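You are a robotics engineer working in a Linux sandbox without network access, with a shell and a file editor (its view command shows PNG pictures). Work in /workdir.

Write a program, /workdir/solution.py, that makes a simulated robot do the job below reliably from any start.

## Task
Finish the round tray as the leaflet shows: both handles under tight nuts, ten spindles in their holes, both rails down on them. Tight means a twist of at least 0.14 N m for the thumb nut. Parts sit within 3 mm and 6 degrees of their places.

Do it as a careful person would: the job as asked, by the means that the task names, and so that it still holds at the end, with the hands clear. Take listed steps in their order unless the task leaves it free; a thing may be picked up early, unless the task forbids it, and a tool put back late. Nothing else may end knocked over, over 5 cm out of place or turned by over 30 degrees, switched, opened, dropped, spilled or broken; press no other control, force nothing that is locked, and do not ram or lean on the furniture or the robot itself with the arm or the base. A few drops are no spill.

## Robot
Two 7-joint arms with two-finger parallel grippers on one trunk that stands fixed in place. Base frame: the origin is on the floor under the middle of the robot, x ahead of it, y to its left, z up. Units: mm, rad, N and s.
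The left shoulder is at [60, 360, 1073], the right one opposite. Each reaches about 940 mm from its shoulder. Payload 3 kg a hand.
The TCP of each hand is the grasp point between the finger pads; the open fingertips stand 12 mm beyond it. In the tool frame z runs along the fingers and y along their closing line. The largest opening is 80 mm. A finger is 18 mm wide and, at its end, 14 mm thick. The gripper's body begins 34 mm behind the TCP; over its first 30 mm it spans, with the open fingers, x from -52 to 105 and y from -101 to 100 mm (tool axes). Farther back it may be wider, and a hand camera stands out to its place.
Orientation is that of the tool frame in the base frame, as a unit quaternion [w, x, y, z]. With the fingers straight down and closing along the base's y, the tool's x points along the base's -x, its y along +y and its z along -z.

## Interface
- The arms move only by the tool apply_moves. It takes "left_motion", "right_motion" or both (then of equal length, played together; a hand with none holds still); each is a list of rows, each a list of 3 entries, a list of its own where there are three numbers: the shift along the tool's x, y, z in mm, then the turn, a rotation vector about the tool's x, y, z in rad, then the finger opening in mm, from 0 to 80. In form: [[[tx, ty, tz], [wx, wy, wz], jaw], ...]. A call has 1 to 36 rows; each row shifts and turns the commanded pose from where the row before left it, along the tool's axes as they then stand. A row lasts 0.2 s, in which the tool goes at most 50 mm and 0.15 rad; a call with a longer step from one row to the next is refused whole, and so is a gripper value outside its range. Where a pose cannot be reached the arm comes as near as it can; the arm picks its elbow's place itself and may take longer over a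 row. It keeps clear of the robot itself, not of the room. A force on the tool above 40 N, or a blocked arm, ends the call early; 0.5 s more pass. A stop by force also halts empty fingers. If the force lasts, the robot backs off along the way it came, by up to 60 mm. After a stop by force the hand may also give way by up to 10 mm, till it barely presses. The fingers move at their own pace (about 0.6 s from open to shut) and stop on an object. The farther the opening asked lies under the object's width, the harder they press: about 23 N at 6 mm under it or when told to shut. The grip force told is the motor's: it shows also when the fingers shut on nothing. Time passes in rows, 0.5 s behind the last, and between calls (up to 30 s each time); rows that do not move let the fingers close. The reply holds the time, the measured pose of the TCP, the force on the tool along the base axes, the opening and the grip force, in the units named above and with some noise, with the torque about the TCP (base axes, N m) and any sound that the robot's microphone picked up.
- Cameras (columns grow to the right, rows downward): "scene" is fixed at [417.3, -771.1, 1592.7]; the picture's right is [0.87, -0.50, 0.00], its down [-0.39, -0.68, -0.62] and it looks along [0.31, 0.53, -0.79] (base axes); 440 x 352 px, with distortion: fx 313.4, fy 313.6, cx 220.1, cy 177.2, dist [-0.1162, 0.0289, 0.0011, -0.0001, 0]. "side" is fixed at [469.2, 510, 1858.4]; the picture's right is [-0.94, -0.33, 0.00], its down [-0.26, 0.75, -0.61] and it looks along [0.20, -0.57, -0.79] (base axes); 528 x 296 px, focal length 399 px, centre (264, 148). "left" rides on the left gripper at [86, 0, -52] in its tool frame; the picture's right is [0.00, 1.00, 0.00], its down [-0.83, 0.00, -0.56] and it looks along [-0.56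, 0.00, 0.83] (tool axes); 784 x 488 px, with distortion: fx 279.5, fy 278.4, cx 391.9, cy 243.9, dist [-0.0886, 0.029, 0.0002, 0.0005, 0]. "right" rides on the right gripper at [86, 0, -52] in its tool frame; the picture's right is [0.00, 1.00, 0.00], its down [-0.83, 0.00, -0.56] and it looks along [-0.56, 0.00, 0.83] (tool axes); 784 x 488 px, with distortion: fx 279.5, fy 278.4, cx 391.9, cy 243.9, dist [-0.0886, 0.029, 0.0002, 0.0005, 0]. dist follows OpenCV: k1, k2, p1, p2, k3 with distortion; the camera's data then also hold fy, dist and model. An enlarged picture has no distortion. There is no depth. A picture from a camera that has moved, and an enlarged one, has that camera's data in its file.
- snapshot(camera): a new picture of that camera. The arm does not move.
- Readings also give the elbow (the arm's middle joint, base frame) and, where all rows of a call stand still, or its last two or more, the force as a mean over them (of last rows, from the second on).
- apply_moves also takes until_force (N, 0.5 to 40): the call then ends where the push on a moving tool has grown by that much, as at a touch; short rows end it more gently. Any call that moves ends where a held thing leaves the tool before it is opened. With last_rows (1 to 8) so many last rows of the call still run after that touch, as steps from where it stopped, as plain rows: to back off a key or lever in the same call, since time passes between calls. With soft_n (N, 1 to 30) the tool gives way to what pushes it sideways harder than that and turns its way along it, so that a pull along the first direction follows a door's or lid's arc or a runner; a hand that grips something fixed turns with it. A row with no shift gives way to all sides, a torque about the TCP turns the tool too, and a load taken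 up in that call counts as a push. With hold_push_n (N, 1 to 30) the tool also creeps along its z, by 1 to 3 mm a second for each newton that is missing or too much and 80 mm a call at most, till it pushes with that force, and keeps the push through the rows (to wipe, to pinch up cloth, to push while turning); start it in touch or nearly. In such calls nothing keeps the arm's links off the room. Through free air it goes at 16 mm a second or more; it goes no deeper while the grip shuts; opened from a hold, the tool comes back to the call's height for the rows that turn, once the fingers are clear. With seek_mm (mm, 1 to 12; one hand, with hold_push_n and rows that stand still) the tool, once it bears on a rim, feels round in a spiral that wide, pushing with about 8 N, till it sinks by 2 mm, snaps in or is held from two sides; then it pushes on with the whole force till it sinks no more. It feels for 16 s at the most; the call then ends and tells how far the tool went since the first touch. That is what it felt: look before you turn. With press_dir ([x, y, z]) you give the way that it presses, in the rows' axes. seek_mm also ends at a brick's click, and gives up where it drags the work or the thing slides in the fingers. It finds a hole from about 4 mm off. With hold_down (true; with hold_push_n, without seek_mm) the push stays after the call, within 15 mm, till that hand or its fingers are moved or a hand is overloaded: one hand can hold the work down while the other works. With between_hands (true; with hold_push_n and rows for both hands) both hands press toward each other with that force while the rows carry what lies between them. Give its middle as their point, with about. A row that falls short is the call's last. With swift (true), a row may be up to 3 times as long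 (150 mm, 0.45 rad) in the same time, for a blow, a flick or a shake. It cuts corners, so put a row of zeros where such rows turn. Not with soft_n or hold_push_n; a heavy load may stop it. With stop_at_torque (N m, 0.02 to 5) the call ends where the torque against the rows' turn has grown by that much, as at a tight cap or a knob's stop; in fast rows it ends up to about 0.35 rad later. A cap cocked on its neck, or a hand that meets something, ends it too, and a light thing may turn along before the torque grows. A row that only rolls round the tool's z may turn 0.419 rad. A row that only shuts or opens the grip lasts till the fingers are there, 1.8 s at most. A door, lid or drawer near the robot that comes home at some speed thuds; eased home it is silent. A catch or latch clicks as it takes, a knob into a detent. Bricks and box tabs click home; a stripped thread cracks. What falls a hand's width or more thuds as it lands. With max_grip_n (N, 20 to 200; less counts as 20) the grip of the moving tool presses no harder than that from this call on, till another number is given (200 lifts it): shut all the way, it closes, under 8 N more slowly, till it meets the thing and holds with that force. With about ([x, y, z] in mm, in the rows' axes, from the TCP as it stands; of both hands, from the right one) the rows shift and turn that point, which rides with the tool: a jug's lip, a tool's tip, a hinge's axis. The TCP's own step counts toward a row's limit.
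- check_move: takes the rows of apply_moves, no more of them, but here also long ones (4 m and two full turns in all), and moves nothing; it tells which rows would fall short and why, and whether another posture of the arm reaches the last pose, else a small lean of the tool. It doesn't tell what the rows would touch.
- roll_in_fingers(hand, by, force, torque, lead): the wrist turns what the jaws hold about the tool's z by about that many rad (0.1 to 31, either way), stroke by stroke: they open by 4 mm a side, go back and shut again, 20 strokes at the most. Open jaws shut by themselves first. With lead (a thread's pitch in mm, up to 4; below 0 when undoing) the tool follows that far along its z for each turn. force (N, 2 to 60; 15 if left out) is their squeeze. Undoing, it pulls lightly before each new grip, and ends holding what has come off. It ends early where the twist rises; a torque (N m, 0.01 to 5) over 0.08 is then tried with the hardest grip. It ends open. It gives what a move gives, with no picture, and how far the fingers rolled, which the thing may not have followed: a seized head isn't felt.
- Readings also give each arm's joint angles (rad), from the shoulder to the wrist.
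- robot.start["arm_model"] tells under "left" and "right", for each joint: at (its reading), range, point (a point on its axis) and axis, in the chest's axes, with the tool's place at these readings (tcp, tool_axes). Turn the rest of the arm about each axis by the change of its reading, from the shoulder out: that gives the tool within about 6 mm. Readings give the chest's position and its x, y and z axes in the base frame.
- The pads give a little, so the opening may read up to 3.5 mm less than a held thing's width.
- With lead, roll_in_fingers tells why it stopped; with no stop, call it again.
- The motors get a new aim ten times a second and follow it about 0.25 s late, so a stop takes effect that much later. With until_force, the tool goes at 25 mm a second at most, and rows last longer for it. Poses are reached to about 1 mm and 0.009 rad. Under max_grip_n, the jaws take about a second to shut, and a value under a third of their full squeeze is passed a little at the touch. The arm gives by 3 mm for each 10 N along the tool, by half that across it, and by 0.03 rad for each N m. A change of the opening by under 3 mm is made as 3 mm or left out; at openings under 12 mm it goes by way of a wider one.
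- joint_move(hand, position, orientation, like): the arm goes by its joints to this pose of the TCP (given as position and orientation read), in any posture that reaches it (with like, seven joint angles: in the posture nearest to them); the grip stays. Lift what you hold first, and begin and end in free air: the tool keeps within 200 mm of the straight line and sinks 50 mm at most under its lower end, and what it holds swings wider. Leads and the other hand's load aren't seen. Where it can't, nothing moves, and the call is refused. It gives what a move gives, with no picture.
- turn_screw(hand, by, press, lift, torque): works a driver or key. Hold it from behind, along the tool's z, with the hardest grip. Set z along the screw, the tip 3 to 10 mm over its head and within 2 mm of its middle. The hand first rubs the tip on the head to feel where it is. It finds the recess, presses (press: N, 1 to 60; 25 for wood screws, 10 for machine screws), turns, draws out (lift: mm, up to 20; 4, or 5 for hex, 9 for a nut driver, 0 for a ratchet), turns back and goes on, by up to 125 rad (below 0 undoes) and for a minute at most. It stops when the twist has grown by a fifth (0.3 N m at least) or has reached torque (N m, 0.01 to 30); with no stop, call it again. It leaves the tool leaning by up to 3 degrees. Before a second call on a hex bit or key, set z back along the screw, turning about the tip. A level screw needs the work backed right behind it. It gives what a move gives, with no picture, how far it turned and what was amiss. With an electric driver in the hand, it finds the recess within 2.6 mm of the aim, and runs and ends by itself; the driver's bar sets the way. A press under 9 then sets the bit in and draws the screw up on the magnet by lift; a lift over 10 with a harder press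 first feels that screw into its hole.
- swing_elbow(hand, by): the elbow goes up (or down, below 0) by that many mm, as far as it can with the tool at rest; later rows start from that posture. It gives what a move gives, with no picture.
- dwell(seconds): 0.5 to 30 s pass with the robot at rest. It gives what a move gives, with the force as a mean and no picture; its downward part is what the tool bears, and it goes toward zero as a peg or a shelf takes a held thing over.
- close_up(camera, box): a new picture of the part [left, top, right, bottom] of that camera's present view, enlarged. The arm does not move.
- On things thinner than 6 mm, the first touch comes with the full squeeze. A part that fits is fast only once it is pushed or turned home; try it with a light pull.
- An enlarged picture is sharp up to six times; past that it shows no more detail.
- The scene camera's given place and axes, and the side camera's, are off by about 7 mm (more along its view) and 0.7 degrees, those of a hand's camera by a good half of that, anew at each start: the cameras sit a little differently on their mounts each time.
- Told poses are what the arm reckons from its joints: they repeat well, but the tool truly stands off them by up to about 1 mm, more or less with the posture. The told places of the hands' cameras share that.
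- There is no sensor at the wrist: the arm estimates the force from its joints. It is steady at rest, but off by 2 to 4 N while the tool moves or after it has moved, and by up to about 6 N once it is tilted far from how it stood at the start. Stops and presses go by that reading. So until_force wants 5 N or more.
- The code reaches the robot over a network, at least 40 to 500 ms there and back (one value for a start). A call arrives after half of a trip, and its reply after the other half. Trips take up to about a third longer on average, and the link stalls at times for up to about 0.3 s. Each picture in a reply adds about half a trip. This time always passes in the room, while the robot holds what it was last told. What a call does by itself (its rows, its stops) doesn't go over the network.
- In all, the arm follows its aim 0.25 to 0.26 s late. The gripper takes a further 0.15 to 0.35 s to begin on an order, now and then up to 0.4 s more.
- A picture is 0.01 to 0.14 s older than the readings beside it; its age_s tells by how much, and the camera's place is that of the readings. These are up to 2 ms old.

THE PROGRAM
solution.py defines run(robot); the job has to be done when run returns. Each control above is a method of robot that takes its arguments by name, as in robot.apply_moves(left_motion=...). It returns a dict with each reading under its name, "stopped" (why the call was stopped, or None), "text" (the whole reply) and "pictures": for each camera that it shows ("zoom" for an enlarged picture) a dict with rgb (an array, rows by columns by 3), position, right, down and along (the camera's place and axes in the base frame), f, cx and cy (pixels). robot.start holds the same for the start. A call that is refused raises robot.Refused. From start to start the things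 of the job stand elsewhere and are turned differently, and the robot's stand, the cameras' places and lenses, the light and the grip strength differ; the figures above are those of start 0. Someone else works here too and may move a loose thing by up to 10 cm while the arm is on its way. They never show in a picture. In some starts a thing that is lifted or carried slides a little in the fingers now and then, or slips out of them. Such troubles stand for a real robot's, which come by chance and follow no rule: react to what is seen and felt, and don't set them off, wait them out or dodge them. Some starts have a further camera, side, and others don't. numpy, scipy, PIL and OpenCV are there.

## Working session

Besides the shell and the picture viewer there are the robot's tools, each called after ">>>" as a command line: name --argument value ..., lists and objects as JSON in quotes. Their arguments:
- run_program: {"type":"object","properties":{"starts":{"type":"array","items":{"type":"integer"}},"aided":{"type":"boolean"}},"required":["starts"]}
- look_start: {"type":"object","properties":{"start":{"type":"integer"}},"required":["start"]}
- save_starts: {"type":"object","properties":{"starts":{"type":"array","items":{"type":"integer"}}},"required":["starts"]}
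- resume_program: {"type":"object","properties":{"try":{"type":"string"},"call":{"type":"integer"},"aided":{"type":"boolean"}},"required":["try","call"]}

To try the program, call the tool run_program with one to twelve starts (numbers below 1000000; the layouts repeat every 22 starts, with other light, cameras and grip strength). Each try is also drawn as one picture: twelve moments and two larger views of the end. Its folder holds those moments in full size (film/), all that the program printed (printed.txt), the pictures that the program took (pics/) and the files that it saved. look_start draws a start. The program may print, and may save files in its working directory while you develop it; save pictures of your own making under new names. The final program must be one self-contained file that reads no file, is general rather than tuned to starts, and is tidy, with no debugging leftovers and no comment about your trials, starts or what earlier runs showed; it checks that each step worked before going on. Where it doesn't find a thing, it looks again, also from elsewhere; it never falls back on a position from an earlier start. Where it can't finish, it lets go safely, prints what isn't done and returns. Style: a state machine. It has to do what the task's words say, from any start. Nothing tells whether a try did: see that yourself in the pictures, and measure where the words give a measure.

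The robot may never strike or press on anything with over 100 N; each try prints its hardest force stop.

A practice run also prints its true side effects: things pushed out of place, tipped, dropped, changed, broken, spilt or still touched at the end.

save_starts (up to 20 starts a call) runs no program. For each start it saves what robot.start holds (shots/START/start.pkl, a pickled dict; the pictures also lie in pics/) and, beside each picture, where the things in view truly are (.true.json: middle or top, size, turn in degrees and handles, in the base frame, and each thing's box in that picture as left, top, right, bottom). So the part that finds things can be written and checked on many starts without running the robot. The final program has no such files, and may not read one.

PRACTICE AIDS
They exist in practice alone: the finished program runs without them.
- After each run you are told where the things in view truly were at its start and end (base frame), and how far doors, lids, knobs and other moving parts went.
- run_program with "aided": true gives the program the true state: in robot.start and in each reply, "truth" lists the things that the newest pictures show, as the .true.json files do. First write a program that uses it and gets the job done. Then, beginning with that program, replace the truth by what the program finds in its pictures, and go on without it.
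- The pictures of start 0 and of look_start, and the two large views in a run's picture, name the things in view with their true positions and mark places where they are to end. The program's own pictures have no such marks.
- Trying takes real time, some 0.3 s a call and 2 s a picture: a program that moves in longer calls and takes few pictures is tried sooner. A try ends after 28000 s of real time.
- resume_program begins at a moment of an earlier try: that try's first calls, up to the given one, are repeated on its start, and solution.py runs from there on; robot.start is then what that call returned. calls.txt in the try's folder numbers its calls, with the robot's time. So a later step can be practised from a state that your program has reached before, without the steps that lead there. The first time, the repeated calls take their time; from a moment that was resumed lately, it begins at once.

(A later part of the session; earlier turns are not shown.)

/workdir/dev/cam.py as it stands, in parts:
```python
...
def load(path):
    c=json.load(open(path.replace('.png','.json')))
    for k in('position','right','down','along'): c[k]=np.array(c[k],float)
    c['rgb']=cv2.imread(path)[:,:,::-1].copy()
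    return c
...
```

```bash
cd /workdir && cat dev/shapes.py dev/exp.py dev/p2.py dev/p3.py dev/geo1.py
```

```text
HOLE_RING = 143.0
HOLE_ANGLES = np.radians([-40, -20, 0, 20, 40, 140, 160, 180, 200, 220])
HOLES = np.column_stack([HOLE_RING * np.cos(HOLE_ANGLES), HOLE_RING * np.sin(HOLE_ANGLES), np.zeros(10)])
TRAY = Shape(rims=[(ring(4.25, 0, 24, h), DARK) for h in HOLES] + [(ring(160, 0, 200), PALE)])

def spindle_shape():
    half = [(8, 0), (7.8, 3.7), (6.45, 10.3), (7.95, 12), (7.95, 17)]
    pin = [(4, 17), (4, 27), (3, 28)]
    mirrored = [[(r, -z) for r, z in profile] for profile in (half, pin)]
    return Shape(turned(half, TEAL) + turned(mirrored[0], TEAL) + turned(pin, None) + turned(mirrored[1], PIN))

def handle_shape():
    solids = [(np.vstack([ring(10.9, z, 32, (side * x, 0)) for z in (0, 2.5) for x in (36, 59)]), DARK) for side in (1, -1)]
    path = [(34, 2.5, 0)] + [(15 + 19 * np.cos(a), 14.3 + 19 * np.sin(a), a) for a in np.linspace(0, np.pi / 2, 5)]
    path += [(-x, z, np.pi - a) for x, z, a in path[::-1]]
    hoops = [carry(pose(turn([0, -a, 0]), (x, 0, z)), ring(5, 0, 16)) for x, z, a in path]
    solids += [(np.vstack(pair), DARK) for pair in zip(hoops, hoops[1:])]
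    return Shape(solids, [(ring(3.75, 2.5, 24, (side * 58, 0)), PALE) for side in (1, -1)])

def rail_shape():
    def at(angle, radius=HOLE_RING):
        return radius * np.cos(angle) - HOLE_RING, radius * np.sin(angle)
    angles = np.radians(np.linspace(-42, 42, 17))
    cuts = [np.array([(*at(a, HOLE_RING + w), z) for w in (-9.9, 9.9) for z in (0.7, 13.3)]) for a in angles]
    solids = [(np.vstack(pair), DARK) for pair in zip(cuts, cuts[1:])]
    solids += [(np.vstack([ring(9.9, z, 32, at(a)) for z in (0.7, 13.3)]), DARK) for a in angles[[0, -1]]]
    return Shape(solids, [(ring(4.7, 13.5, 24, at(a)), DARK) for a in HOLE_ANGLES[:5]])

SPINDLE, HANDLE, RAIL = spindle_shape(), handle_shape(), rail_shape()
NUT = Shape(turned([(7, 0), (7, 4.5), (10, 7.5), (10, 17), (6.5, 20), (1, 21)], BRASS))
import pickle
np.set_printoptions(precision=2,suppress=True,linewidth=250)
R0=np.diag([-1.,1.,-1.])
def qmat(q): return Rotation.from_quat([q[1],q[2],q[3],q[0]]).as_matrix()
def attitude(yaw,lean=(0,0)): return turn([lean[1],-lean[0],0])@turn([0,0,yaw])@R0
def rv(R): return Rotation.from_matrix(R[:3,:3]).as_rotvec()
def six(T): return np.r_[T[:3,3],np.degrees(rv(T))]
def split(R):
    z=R[:,2]; h=np.hypot(z[0],z[1]); lean=z[:2]/max(h,1e-9)*np.arctan2(h,-z[2])
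    M=turn([lean[1],-lean[0],0]).T@R@R0; yaw=np.arctan2(M[1,0],M[0,0])
    return (yaw+2*np.pi if yaw<-2.0 else yaw),lean
class Arm:
    def __init__(s,robot,side):
        s.r=robot; s.side=side; s.ap=None; s.upd(robot.start); s.jaw=80. if s.w>70 else (s.w if s.g<3 else 0.)
        s.mount=np.zeros(6); s.n=0; s.log=[]
    @property
    def T(s): return pose(s.R,s.p)
    def upd(s,rep,sync=True):
        s.rep=rep
        s.p=np.array(rep[s.side+'_position'],float); s.R=qmat(rep[s.side+'_orientation'])
        s.f=np.array(rep[s.side+'_ft_force']); s.t=np.array(rep[s.side+'_ft_torque']); s.w=rep[s.side+'_width']
        s.q=np.array(rep[s.side+'_joint angles']); s.g=rep[s.side+'_grip_force']
        if sync or np.linalg.norm(s.ap-s.p)>2.5: s.ap=s.p.copy(); s.aR=s.R.copy()
        else: s.ap=(s.ap+s.p)/2; s.aR=s.aR@turn(rv(s.aR.T@s.R)/2)
    def say(s,tag,rep):
        extra=[l for l in rep['text'].split('\n') if not l.startswith(('left_','right_','chest','clock','right joints','left joints'))]
        extra=[e for e in extra if not e.startswith('stopped in')]
        print(tag,'->',s.p,'yaw %.2f'%split(s.R)[0],'f',s.f,'t',s.t,'w',s.w,s.g,(rep['stopped'] or '')[:110],extra,rep['clock'])
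    def go(s,p=None,yaw=None,lean=None,jaw=None,step=40,still=0,**kw):
        y0,l0=split(s.aR)
        p=s.ap if p is None else np.array(p,float)
        yaw=y0 if yaw is None else yaw; lean=l0 if lean is None else np.array(lean,float)
        if jaw is not None:s.jaw=jaw
        n=int(max(1,np.ceil(np.linalg.norm(p-s.ap)/step),np.ceil((abs(yaw-y0)+np.linalg.norm(lean-l0))/0.14)))
        rows=[];pc,Rc=s.ap,s.aR
        for i in range(1,n+1):
            t=i/n; pn=s.ap+(p-s.ap)*t; Rn=attitude(y0+(yaw-y0)*t,l0+(lean-l0)*t)
            rows.append([(Rc.T@(pn-pc)).tolist(),rv(Rc.T@Rn).tolist(),float(s.jaw)]); pc,Rc=pn,Rn
        rows+=[[[0,0,0],[0,0,0],float(s.jaw)]]*still
        for i in range(0,len(rows),36):
            rep=s.r.apply_moves(**{s.side+'_motion':rows[i:i+36]},**kw)
            if rep['stopped']: break
        s.ap,s.aR=pc,Rc
        s.upd(rep,sync=bool(rep['stopped']) or 'hold_push_n' in kw or 'soft_n' in kw)
        s.say(f'{s.side[0]} go {p} {kw or ""}',rep)
        return rep
    def goT(s,T,**kw):
        yaw,lean=split(T[:3,:3]); return s.go(T[:3,3],yaw,lean,**kw)
    def settle(s,T,tol=0.45,n=4):
        for i in range(n):
            s.goT(T,still=2,step=10)
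            if np.linalg.norm((s.p-T[:3,3])[:2])<tol: break
    def call(s,name,**kw):
        rep=getattr(s.r,name)(**kw); s.upd(rep); s.say(f'{name} {kw}',rep); return rep
    def keep(s,tag,p):
        s.log.append((tag,p,s.p.copy(),s.rep[s.side+'_orientation'],s.w)); pickle.dump(s.log,open(f'log_{s.side}.pkl','wb'))
        return View(p,s.mount,s.w)
    def look(s,tag=''):
        return s.keep(tag,s.r.snapshot(camera=s.side)['pictures'][s.side])
    def zoom(s,P,half_mm,tag=''):
        cam=s.T@CAMERA
        v=View(dict(position=cam[:3,3],right=cam[:3,0],down=cam[:3,1],along=cam[:3,2],f=279.5,fy=278.4,cx=391.9,cy=243.9,dist=[-0.0886,0.029,0.0002,0.0005,0],rgb=np.zeros((2,2,3))),s.mount)
        u,w=v.project(P); half=np.clip(half_mm*279.5/carry(v.inward,P)[2],41,240)
        u=np.clip(u,half*1.6,784-half*1.6); w=np.clip(w,half,488-half)
        return s.keep(tag,s.r.close_up(camera=s.side,box=[int(u-half*1.6),int(w-half),int(u+half*1.6),int(w+half)])['pictures']['zoom'])
    def show(s,v,*items):
        img=None
        for sh,w in items: img=draw(v,sh,w,img,up=1)
        cv2.imwrite(f'ov_{s.n:02d}.png',img); s.n+=1
MOUNT0=np.array([3.0,-1.12,-0.85,*np.radians([-0.29,-0.48,0.21])])
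def yaw_of(T): return np.arctan2(T[1,0],T[0,0])
def truth(rep,name): return [t for t in rep.get('truth',[]) if name in t['name']]
def tell(R,name):
    print('   truth',[(t['centre'],t['yaw'],t['tilt']) for t in truth(R.rep,name)])
def sure(v,shape,guess,spread,reach=3,**kw):
    T,sh=fit(v,shape,guess,spread,reach=reach,**kw); print('   fit',six(T),'%.2f'%sh)
    if sh<0.5: raise RuntimeError('bad fit')
    return T
def run(robot):
    R=Arm(robot,'right'); L=Arm(robot,'left'); R.mount=MOUNT0
    L.go([400,420,1050],0)
    R.go([680,-260,930],0,still=3)
    T=sure([R.look('tray')],TRAY,flat(757.6,-255.7,759,0.055),[3,3,2,0,0,.03])
    for y,side in ((-600,1),(-645,-1)):
        R.go([767,y,860],0,jaw=30,still=3)
        H=sure([R.look('handle')],HANDLE,flat(767.5 if side>0 else 770,y,729.3,0.065),[3,3,1,0,0,.03])
        G=pose(attitude(yaw_of(H)),carry(H,[0,0,34]))
        R.goT(flat(0,0,8)@G); R.goT(G,step=5,still=2); R.go(jaw=0,still=2)
        hold=inv(R.T)@H
        R.go(R.p+[0,0,60],step=15)
        R.go(carry(T,[0,122*side,70]))
        R.goT(T@flat(0,122*side,20)@inv(hold),still=3)
        v=R.look('hover')
        hold=sure([v],HANDLE,hold,[2,2,1,.05,.05,.01],in_hand=True)
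        T=sure([v],TRAY,T,[1,1,.3,0,0,.01],hiders=[carry(v.tool@hold,c) for c,_ in HANDLE.solids])
        R.settle(T@flat(0,122*side,17)@inv(hold))
        R.goT(T@flat(0,122*side,1.0)@inv(hold),step=1.5,until_force=6,still=2)
        print('handle at',six(inv(T)@R.T@hold))
        R.look('down'); tell(R,'tray'); tell(R,'handle')
        if side<0:
            for k in range(3):
                R.go(R.ap+[-20,0,0],step=3,still=2); tell(R,'tray'); tell(R,'handle')
            T=R.T@hold@inv(flat(0,122*side,1.0)); T=flat(T[0,3],T[1,3],759,yaw_of(T))
            R.look('dragged')
        R.go(jaw=30,still=1); R.go(R.p+[0,0,70],step=15)
    R.go([620,-260,930],0,still=3)
    t=truth(R.rep,'tray')[0]
    v=R.look('tray'); print('expected',six(T))
    T=sure([v],TRAY,flat(*t['centre'][:2],759,np.radians(t['yaw']+90)),[3,3,2,0,0,.03])
    R.go([640,-38,810],0,(0,0),still=3)
    z=R.zoom(np.array([657,-33,740]),30,'nut'); N=sure([z],NUT,flat(657,-33,729.5),[3,3,.3,0,0,0],reach=4)
    G=pose(attitude(0),carry(N,[0,0,17]))
    R.goT(flat(0,0,12)@G); R.goT(G,step=5,still=2); R.go(jaw=0,still=2)
    hold=inv(R.T)@N
    R.go(R.p+[0,0,70],step=15)
    R.go(carry(T,[-58,122,60]),yaw_of(T))
    R.go(carry(T,[-58,122,15+17+10]),still=3)
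    v=R.look('hover'); z=R.zoom(R.p+[0,0,-15],25,'hover')
    hold=sure([z],NUT,hold,[2,2,.3,0.02,0.02,0],in_hand=True)
    T=sure([v],TRAY,T,[1,1,.3,0,0,.01]); R.show(v,(TRAY,T))
    off=R.R@hold[:3,3]
    R.settle(pose(attitude(yaw_of(T)),carry(T,[-58,122,17])-off))
    R.zoom(R.p+[0,0,-15],25,'above')
    for h in (15,14,13,12,11,10):
        rep=R.go(carry(T,[-58,122,h])-off,step=0.5,until_force=5,still=2)
        print('nut at',carry(inv(T),R.p+off))
        if rep['stopped'] or R.f[2]>5: break
    R.zoom(R.p+[0,0,-15],25,'on')
    R.call('roll_in_fingers',hand='right',by=0.7,lead=1.0); tell(R,'nut')
    R.zoom(R.p+[0,0,-15],25,'rolled')
    R.call('roll_in_fingers',hand='right',by=6.3,lead=1.0); tell(R,'nut')
    R.zoom(R.p+[0,0,-15],25,'rolled')
def run(robot):
    R=Arm(robot,'right'); R.mount=MOUNT0
    T=flat(709.4,-255.7,759.5,np.radians(-1.8))
    R.go(R.p+[0,0,40]); R.go(carry(T,[0,122,90]),np.pi+yaw_of(T),(0,0),jaw=26)
    R.go(carry(T,[0,122,34]),step=15); R.go(jaw=0); R.go(R.ap+[-25,0,0],step=3); tell(R,'tray'); R.go(jaw=26); R.go(R.p+[0,0,70])
    R.go([680,-260,900],3.14,still=2); t=truth(R.rep,'tray')[0]
    T=sure([R.look('tray')],TRAY,flat(*t['centre'][:2],759.5,np.radians(t['yaw']+90)),[3,3,.3,0,0,.03])
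    L=flat(758.7,-474.5,729.3,np.radians(94))
    R.go([758,-474,830],3.14+0.07,jaw=32,still=2)
    v=R.look('rail'); L=sure([v],RAIL,L,[3,3,.3,0,0,.03]); R.show(v,(RAIL,L))
    G=pose(attitude(yaw_of(L)+np.pi/2),carry(L,[0,0,15])); R.goT(flat(0,0,20)@G); R.goT(G,step=6,still=1); R.go(jaw=0,still=1); hold=inv(R.T)@L
    R.go(R.p+[0,0,100],step=20)
    goal=T@flat(143,0,34)
    R.goT(flat(0,0,35)@goal@inv(hold)); R.goT(flat(0,0,16)@goal@inv(hold),still=2)
    v=R.look('hover'); h2=sure([v],RAIL,hold,[1,1,1,.02,.02,.02],in_hand=True); print('moved',six(inv(hold)@h2)); hold=h2
    T=sure([v],TRAY,T,[1,1,.3,0,0,.01],hiders=[carry(v.tool@hold,c) for c,_ in RAIL.solids]); R.show(v,(RAIL,v.tool@hold),(TRAY,T))
    goal=T@flat(143,0,34)
    R.goT(flat(0,0,13)@goal@inv(hold),still=1,step=3); print('  at',six(inv(goal)@R.T@hold)); R.look('above')
    for d in (10,7,4,1.5,0):
        rep=R.goT(flat(0,0,d)@goal@inv(hold),step=1,until_force=7,still=1); print('  at',six(inv(goal)@R.T@hold))
        if rep['stopped']: break
    R.look('down'); tell(R,'rail')
    R.go(jaw=32,still=1); R.go(R.p+[0,0,50],step=15,still=2); v=R.look('free'); L,sh=fit([v],RAIL,goal,[1,1,3,.05,.05,.01]); print(six(inv(goal)@L),sh); R.show(v,(RAIL,L)); tell(R,'rail')
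import sys; sys.path.insert(0,'dev')
from base import *
from scipy.optimize import least_squares
from scipy.ndimage import map_coordinates
log=pickle.load(open('runs/008_start0/geo0.pkl','rb'))
# nominal mount
for l in log[:4]:
    c=l[1]; R=qmat(l[3]); A=np.array([c['right'],c['down'],c['along']]).T
    print(R.T@(c['position']-l[2]), (R.T@A).round(4).ravel())
def cam(c,m):
    A=np.array([c['right'],c['down'],c['along']]).T
    u,_,vt=np.linalg.svd(A); A=u@vt
    d=dict(c); d['position']=c['position']+A@m[:3]; B=A@Rot.from_rotvec(m[3:]).as_matrix()
    d['right'],d['down'],d['along']=B.T
    return d
def circle_edges(c,P,r,w=3,pol=1,n=32):
    a=np.arange(n)*2*np.pi/n; ring=np.c_[np.cos(a),np.sin(a),0*a]
    uv=project(c,P+r*ring); t=np.roll(uv,-1,0)-np.roll(uv,1,0); nn=np.c_[t[:,1],-t[:,0]]; nn/=np.linalg.norm(nn,axis=1)[:,None]
    nn*=np.sign(((uv-uv.mean(0))*nn).sum(1))[:,None]
    s=np.arange(-w,w+.01,.25); pts=uv[:,None]+s[None,:,None]*nn[:,None]
    g=c['rgb'].astype(float).mean(2); pr=map_coordinates(g,[pts[...,1],pts[...,0]],order=3,mode='nearest')
    d=pol*np.gradient(pr,axis=1); k=d[:,1:-1].argmax(1)+1; i=np.arange(n)
    off=s[k]+0.25*0.5*(d[i,k-1]-d[i,k+1])/(d[i,k-1]-2*d[i,k]+d[i,k+1]-1e-9)
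    ok=(d[i,k]>3)&(uv[:,0]>3)&(uv[:,0]<780)&(uv[:,1]>3)&(uv[:,1]<470)
    return ring[ok],(uv+off[:,None]*nn)[ok],nn[ok]
def blobs(c):
    g=c['rgb'].astype(np.float32).mean(2); bg=cv2.morphologyEx(g,cv2.MORPH_CLOSE,np.ones((25,25)))
    m=((g<0.55*bg)&(bg>120)).astype(np.uint8); n,lab,st,ce=cv2.connectedComponentsWithStats(m)
    return ce[1:][(st[1:,4]>8)&(st[1:,4]<500)]
ang=np.radians([-40,-20,0,20,40,140,160,180,200,220])
def holes(t,Rr,ang): return np.c_[t[0]+Rr*np.cos(ang+t[3]),t[1]+Rr*np.sin(ang+t[3]),0*ang+t[2]]
t0=np.array([757,-256,758,np.radians(3)])
obs=[]
for i in range(11):
    c=log[i][1]; b=blobs(c); uv=project(c,holes(t0,145,ang))
    for j in range(10):
        d=np.linalg.norm(b-uv[j],axis=1)
        if d.min()<14 and 8<uv[j,0]<776 and 8<uv[j,1]<(470 if 300<uv[j,0]<480 else 315): obs.append((i,j,b[d.argmin()]))
def res(x):
    H=holes(x[6:10],145,ang); H[:,:2]+=x[10:].reshape(10,2)
    return np.concatenate([project(cam(log[i][1],x[:6]),H[j])[0]-uv for i,j,uv in obs]+[x[10:]*0.01])
x=np.r_[np.zeros(6),t0,np.zeros(20)]
r=least_squares(res,x,loss='soft_l1',f_scale=0.5); x=r.x
print(len(obs),np.median(abs(r.fun)),x[:3],np.degrees(x[3:6]),x[6:10])
H=holes(x[6:10],145,ang); H[:,:2]+=x[10:].reshape(10,2); ctr=H.mean(0); print(ctr)
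print(np.linalg.norm((H-ctr)[:,:2],axis=1)); a=np.degrees(np.arctan2(*(H-ctr)[:,1::-1].T)); print(a,np.diff(a)%360)
for i in range(11):
    e=[project(cam(log[i][1],x[:6]),H[j])[0]-uv for k,j,uv in obs if k==i]; print(i,len(e),np.median(e,0),np.std(e,0))
pickle.dump((x[:6],H),open('/tmp/mount0.pkl','wb'))
```

View /workdir/start0/pics/000_scene.png

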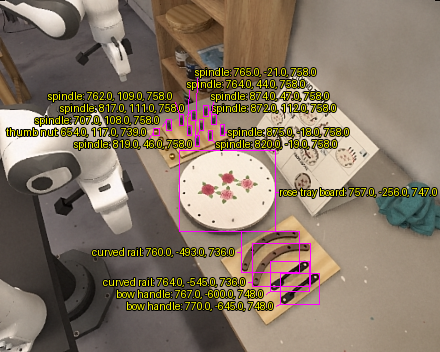

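View /workdir/start0/pics/000_right.png

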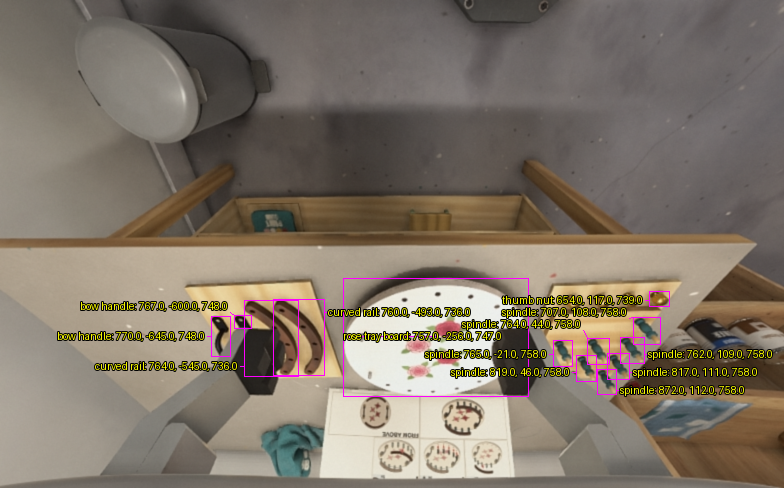

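```bash
cd /workdir && cat dev/sheet.py dev/ovs.py dev/base.py && python3 - <<'E'
import pickle,numpy as np
np.set_printoptions(precision=1,suppress=True,linewidth=200)
log=pickle.load(open('runs/008_start0/geo0.pkl','rb'))
for i,l in enumerate(log): print(i,l[0],l[2],np.round(l[3],2),l[1]['rgb'].shape)
E
ls shots/0 shots/0/pics; python3 -c "
import json
for t in json.load(open('/workdir/shots/0/pics/000_scene.true.json')): print(t)" | cut -c1-260
```

```text
import cv2,pickle,numpy as np,sys
def sheet(log,idx,name,cols=3,s=0.75):
    ims=[]
    for i in idx:
        im=cv2.resize(log[i][1]['rgb'][:,:,::-1],(int(784*s),int(488*s)),interpolation=cv2.INTER_AREA); cv2.putText(im,f'{i} {log[i][0]}',(5,25),0,0.8,(0,0,255),2); ims.append(im)
    while len(ims)%cols: ims.append(ims[0]*0)
    cv2.imwrite(name,np.vstack([np.hstack(ims[k:k+cols]) for k in range(0,len(ims),cols)]))
if __name__=='__main__':
    log=pickle.load(open(sys.argv[1],'rb'))
    idx=list(eval(sys.argv[2])) if sys.argv[2]!='all' else range(len(log))
    sheet(log,idx,sys.argv[3],int(sys.argv[4]) if len(sys.argv)>4 else 3,float(sys.argv[5]) if len(sys.argv)>5 else 0.7)
import cv2,glob,numpy as np,sys
fs=sorted(glob.glob(sys.argv[1])); cols=int(sys.argv[3]) if len(sys.argv)>3 else 2; s=float(sys.argv[4]) if len(sys.argv)>4 else 1
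ims=[]
for f in fs:
    im=cv2.resize(cv2.imread(f),(int(784*s),int(488*s)),interpolation=cv2.INTER_AREA); cv2.putText(im,f.split('/')[-1][:-4],(5,20),0,0.6,(0,0,255),2); ims.append(im)
while len(ims)%cols: ims.append(ims[0]*0)
cv2.imwrite(sys.argv[2],np.vstack([np.hstack(ims[k:k+cols]) for k in range(0,len(ims),cols)]))
import numpy as np, cv2, pickle
from scipy.spatial.transform import Rotation as Rot
np.set_printoptions(precision=2,suppress=True)
R0=np.diag([-1.,1.,-1.])
def qmat(q): return Rot.from_quat([q[1],q[2],q[3],q[0]]).as_matrix()
def attitude(yaw,lean=(0,0)):
    # lean: horizontal vector (rad) toward which the fingers point
    return Rot.from_rotvec([lean[1],-lean[0],0]).as_matrix()@Rot.from_euler('z',yaw).as_matrix()@R0
def split(R):
    z=R[:,2]; h=np.hypot(z[0],z[1]); a=np.arctan2(h,-z[2])
    lean=z[:2]/max(h,1e-9)*a
    M=Rot.from_rotvec([lean[1],-lean[0],0]).as_matrix().T@R@R0
    yaw=np.arctan2(M[1,0],M[0,0])
    if yaw<-2.2: yaw+=2*np.pi
    return yaw,lean
class Arm:
    def __init__(s,robot,side):
        s.r=robot; s.side=side; s.ap=None; s.upd(robot.start); s.jaw=80. if s.w>70 else max(0,s.w-8)
    def upd(s,rep,sync=True):
        s.rep=rep
        s.p=np.array(rep[s.side+'_position'],float); s.R=qmat(rep[s.side+'_orientation'])
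        s.f=np.array(rep[s.side+'_ft_force']); s.t=np.array(rep[s.side+'_ft_torque']); s.w=rep[s.side+'_width']
        s.q=np.array(rep[s.side+'_joint angles']); s.g=rep[s.side+'_grip_force']
        if sync or np.linalg.norm(s.ap-s.p)>2.5: s.ap=s.p.copy(); s.aR=s.R.copy()
        else:
            s.ap=(s.ap+s.p)/2; s.aR=s.aR@Rot.from_rotvec(Rot.from_matrix(s.aR.T@s.R).as_rotvec()/2).as_matrix()
    def go(s,p=None,yaw=None,lean=None,jaw=None,step=40,still=0,quiet=False,**kw):
        y0,l0=split(s.aR)
        p=s.ap if p is None else np.array(p,float)
        yaw=y0 if yaw is None else yaw; lean=l0 if lean is None else np.array(lean,float)
        if jaw is not None:s.jaw=jaw
        n=int(max(1,np.ceil(np.linalg.norm(p-s.ap)/step),np.ceil((abs(yaw-y0)+np.linalg.norm(lean-l0))/0.14)))
        rows=[];pc,Rc=s.ap,s.aR
        for i in range(1,n+1):
            t=i/n; pn=s.ap+(p-s.ap)*t; Rn=attitude(y0+(yaw-y0)*t,l0+(lean-l0)*t)
            rows.append([(Rc.T@(pn-pc)).tolist(),Rot.from_matrix(Rc.T@Rn).as_rotvec().tolist(),float(s.jaw)]); pc,Rc=pn,Rn
        rows+=[[[0,0,0],[0,0,0],float(s.jaw)]]*still
        for i in range(0,len(rows),36):
            rep=s.r.apply_moves(**{s.side+'_motion':rows[i:i+36]},**kw)
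            if rep['stopped']: break
        s.ap,s.aR=pc,Rc
        s.upd(rep,sync=bool(rep['stopped']) or 'hold_push_n' in kw or 'soft_n' in kw)
        extra=[l for l in rep['text'].split('\n') if not l.startswith(('left_','right_','chest','clock','right joints','left joints'))]
        if not quiet: print(s.side[0],'go',p,'->',s.p,'rerr',Rot.from_matrix(s.R.T@Rc).as_rotvec()*57.3,'f',s.f,'t',s.t,'w',s.w,s.g,'q',s.q,rep['stopped'],extra,rep['clock'])
        return rep
def project(c,P):
    K=np.array([[c['f'],0,c['cx']],[0,c.get('fy',c['f']),c['cy']],[0,0,1.]])
    d=(np.array(P,float).reshape(-1,3)-c['position'])@np.array([c['right'],c['down'],c['along']]).T
    return cv2.projectPoints(d,np.zeros(3),np.zeros(3),K,np.array(c.get('dist',np.zeros(5)),float))[0].reshape(-1,2)
class Log:
    def __init__(s,robot,R,name): s.r=robot;s.R=R;s.log=[];s.name=name; s.c0=robot.start['pictures'].get('right')
    def snap(s,tag,box=None):
        rep=s.r.snapshot(camera='right') if box is None else s.r.close_up(camera='right',box=box)
        p=list(rep['pictures'].values())[0]
        if box is None: s.c0=p
        s.log.append((tag,p,s.R.p.copy(),s.R.rep['right_orientation'],s.R.w))
        pickle.dump(s.log,open(s.name,'wb'))
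        return p
    def zoom(s,tag,P,half):
        u,v=project(s.c0,P)[0]
        u=np.clip(u,half*1.6,784-half*1.6); v=np.clip(v,half,488-half)
        return s.snap(tag,[int(u-half*1.6),int(v-half),int(u+half*1.6),int(v+half)])
0 tray [ 740.4 -258.9  940. ] [0.  0.7 0.7 0. ] (488, 784, 3)
1 tray [ 739.8 -260.   939.6] [0.  0.4 0.9 0. ] (488, 784, 3)
2 tray [ 739.4 -259.5  939.9] [-0. -0.  1. -0.] (488, 784, 3)
3 tray [ 740.1 -260.5  940.1] [ 0.  -0.4  0.9  0. ] (488, 784, 3)
4 tray [ 739.8 -260.6  940. ] [ 0.   0.7 -0.7  0. ] (488, 784, 3)
5 tray [ 739.6 -261.1  940.1] [ 0.   0.9 -0.4 -0. ] (488, 784, 3)
6 tray [ 740.1 -259.3  940. ] [0. 1. 0. 0.] (488, 784, 3)
7 tray [ 739.6 -259.9  900.2] [-0.   1.  -0.   0.2] (488, 784, 3)
8 tray [ 700.2 -259.4  899.9] [-0.  1.  0. -0.] (488, 784, 3)
9 tray [ 700.1 -289.6  900.5] [ 0.1  0.7 -0.7  0.1] (488, 784, 3)
10 tray [ 740.1 -289.4  900.3] [ 0.  0.  1. -0.] (488, 784, 3)
11 rails [ 764.8 -560.1  869.5] [-0.   0.7  0.7  0. ] (488, 784, 3)
12 rail [ 764.8 -560.1  869.5] [-0.   0.7  0.7  0. ] (488, 784, 3)
13 handle [ 764.8 -560.1  869.5] [-0.   0.7  0.7  0. ] (488, 784, 3)
14 rails [ 765.  -560.   870.2] [-0. -0.  1. -0.] (488, 784, 3)
15 rail [ 765.  -560.   870.2] [-0. -0.  1. -0.] (488, 784, 3)
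16 handle [ 765.  -560.   870.2] [-0. -0.  1. -0.] (488, 784, 3)
17 rails [ 765.2 -559.7  869.9] [ 0.   0.7 -0.7  0. ] (488, 784, 3)
18 rail [ 765.2 -559.7  869.9] [ 0.   0.7 -0.7  0. ] (488, 784, 3)
19 handle [ 765.2 -559.7  869.9] [ 0.   0.7 -0.7  0. ] (488, 784, 3)
20 rails [ 765.5 -559.5  869.4] [ 0.  1. -0.  0.] (488, 784, 3)
21 rail [ 765.5 -559.5  869.4] [ 0.  1. -0.  0.] (488, 784, 3)
22 handle [ 765.5 -559.5  869.4] [ 0.  1. -0.  0.] (488, 784, 3)
23 holder [700.8  20.4 870.8] [-0.1  1.   0.2  0.1] (488, 784, 3)
24 holder [680.9  20.  870.9] [ 0.   0.8 -0.5  0. ] (488, 784, 3)
25 holder [680.7  19.8 870.8] [-0.  -0.1  1.   0. ] (488, 784, 3)
26 sp [685.2  90.3 811.1] [-0.  -0.3  1.  -0. ] (488, 784, 3)
27 sp [685.2  90.3 811.1] [-0.  -0.3  1.  -0. ] (488, 784, 3)
28 nut [634.5 116.5 775.4] [0. 0. 1. 0.] (488, 784, 3)
29 nut [634.5 116.5 775.4] [0. 0. 1. 0.] (488, 784, 3)
30 jaw [ 640.9 -265.1  790.4] [-0.  0.  1.  0.] (488, 784, 3)
31 jaw [ 640.9 -265.1  790.4] [-0.  0.  1.  0.] (488, 784, 3)
32 jaw [ 640.9 -265.1  790.4] [-0.  0.  1.  0.] (488, 784, 3)
33 jaw [ 640.9 -265.1  790.4] [-0.  0.  1.  0.] (488, 784, 3)
34 jaw [ 640.9 -265.   790.3] [-0.  0.  1.  0.] (488, 784, 3)
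35 jaw [ 640.9 -265.   790.3] [-0.  0.  1.  0.] (488, 784, 3)
36 jaw [ 640.9 -265.   790.4] [-0.  0.  1.  0.] (488, 784, 3)
37 jaw [ 640.9 -265.   790.4] [-0.  0.  1.  0.] (488, 784, 3)
38 hole [ 629.4 -264.9  789.9] [0. 0. 1. 0.] (488, 784, 3)
39 hole [ 629.4 -264.9  789.9] [0. 0. 1. 0.] (488, 784, 3)
shots/0:
pics
start.pkl

shots/0/pics:
000_left.json
000_left.png
000_left.true.json
000_right.json
000_right.png
000_right.true.json
000_scene.json
000_scene.png
000_scene.true.json
000_side.json
000_side.png
000_side.true.json
time_s
things
```

```bash
cd /workdir && python3 dev/sheet.py runs/008_start0/geo0.pkl '[2,8,14,20,23,24,25,6]' /tmp/s.png 2 1.0; python3 -c "
import json
d=json.load(open('/workdir/shots/0/pics/000_scene.true.json'))
for t in d['things']: print(t)" | cut -c1-300
```

```text
{'name': 'rose tray board', 'centre': [757.0, -256.0, 747.0], 'size': [320.0, 320.0, 54.0], 'yaw': -87.0, 'tilt': 0, 'foot_top_z': [720.0, 774.0], 'box': [179, 150, 275, 231]}
{'name': 'spindle', 'centre': [872.0, 112.0, 758.0], 'size': [16.0, 16.0, 56.0], 'yaw': -89.0, 'tilt': 0, 'foot_top_z': [730.0, 786.0], 'box': [203, 105, 208, 116]}
{'name': 'spindle', 'centre': [874.0, 47.0, 758.0], 'size': [16.0, 16.0, 56.0], 'yaw': -89.0, 'tilt': 0, 'foot_top_z': [730.0, 786.0], 'box': [211, 114, 216, 124]}
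{'name': 'spindle', 'centre': [875.0, -18.0, 758.0], 'size': [16.0, 16.0, 56.0], 'yaw': -89.0, 'tilt': 0, 'foot_top_z': [730.0, 786.0], 'box': [220, 124, 224, 135]}
{'name': 'spindle', 'centre': [817.0, 111.0, 758.0], 'size': [16.0, 16.0, 56.0], 'yaw': -89.0, 'tilt': 0, 'foot_top_z': [730.0, 786.0], 'box': [191, 110, 196, 120]}
{'name': 'spindle', 'centre': [819.0, 46.0, 758.0], 'size': [16.0, 16.0, 56.0], 'yaw': -89.0, 'tilt': 0, 'foot_top_z': [730.0, 786.0], 'box': [199, 119, 203, 130]}
{'name': 'spindle', 'centre': [820.0, -19.0, 758.0], 'size': [16.0, 16.0, 56.0], 'yaw': -89.0, 'tilt': 0, 'foot_top_z': [730.0, 786.0], 'box': [208, 130, 212, 140]}
{'name': 'spindle', 'centre': [762.0, 109.0, 758.0], 'size': [16.0, 16.0, 56.0], 'yaw': -89.0, 'tilt': 0, 'foot_top_z': [730.0, 786.0], 'box': [179, 114, 183, 125]}
{'name': 'spindle', 'centre': [764.0, 44.0, 758.0], 'size': [16.0, 16.0, 56.0], 'yaw': -89.0, 'tilt': 0, 'foot_top_z': [730.0, 786.0], 'box': [187, 125, 191, 135]}
{'name': 'spindle', 'centre': [765.0, -21.0, 758.0], 'size': [16.0, 16.0, 56.0], 'yaw': -89.0, 'tilt': 0, 'foot_top_z': [730.0, 786.0], 'box': [195, 135, 199, 146]}
{'name': 'spindle', 'centre': [707.0, 108.0, 758.0], 'size': [16.0, 16.0, 56.0], 'yaw': -89.0, 'tilt': 0, 'foot_top_z': [730.0, 786.0], 'box': [166, 119, 171, 130]}
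{'name': 'curved rail', 'centre': [760.0, -493.0, 736.0], 'size': [211.0, 57.0, 14.0], 'yaw': 4.0, 'tilt': 0, 'foot_top_z': [729.0, 743.0], 'box': [241, 231, 299, 272]}
{'name': 'bow handle', 'centre': [767.0, -600.0, 748.0], 'size': [22.0, 139.0, 39.0], 'yaw': -86.0, 'tilt': 0, 'foot_top_z': [729.0, 768.0], 'box': [270, 261, 309, 291]}
{'name': 'curved rail', 'centre': [764.0, -545.0, 736.0], 'size': [211.0, 57.0, 14.0], 'yaw': 4.0, 'tilt': 0, 'foot_top_z': [729.0, 743.0], 'box': [252, 243, 310, 286]}
{'name': 'bow handle', 'centre': [770.0, -645.0, 748.0], 'size': [22.0, 139.0, 39.0], 'yaw': -86.0, 'tilt': 0, 'foot_top_z': [729.0, 768.0], 'box': [280, 273, 319, 304]}
{'name': 'thumb nut', 'centre': [654.0, 117.0, 739.0], 'size': [20.0, 20.0, 21.0], 'yaw': 1.0, 'tilt': 0, 'foot_top_z': [729.0, 750.0], 'box': [153, 128, 159, 135]}
```

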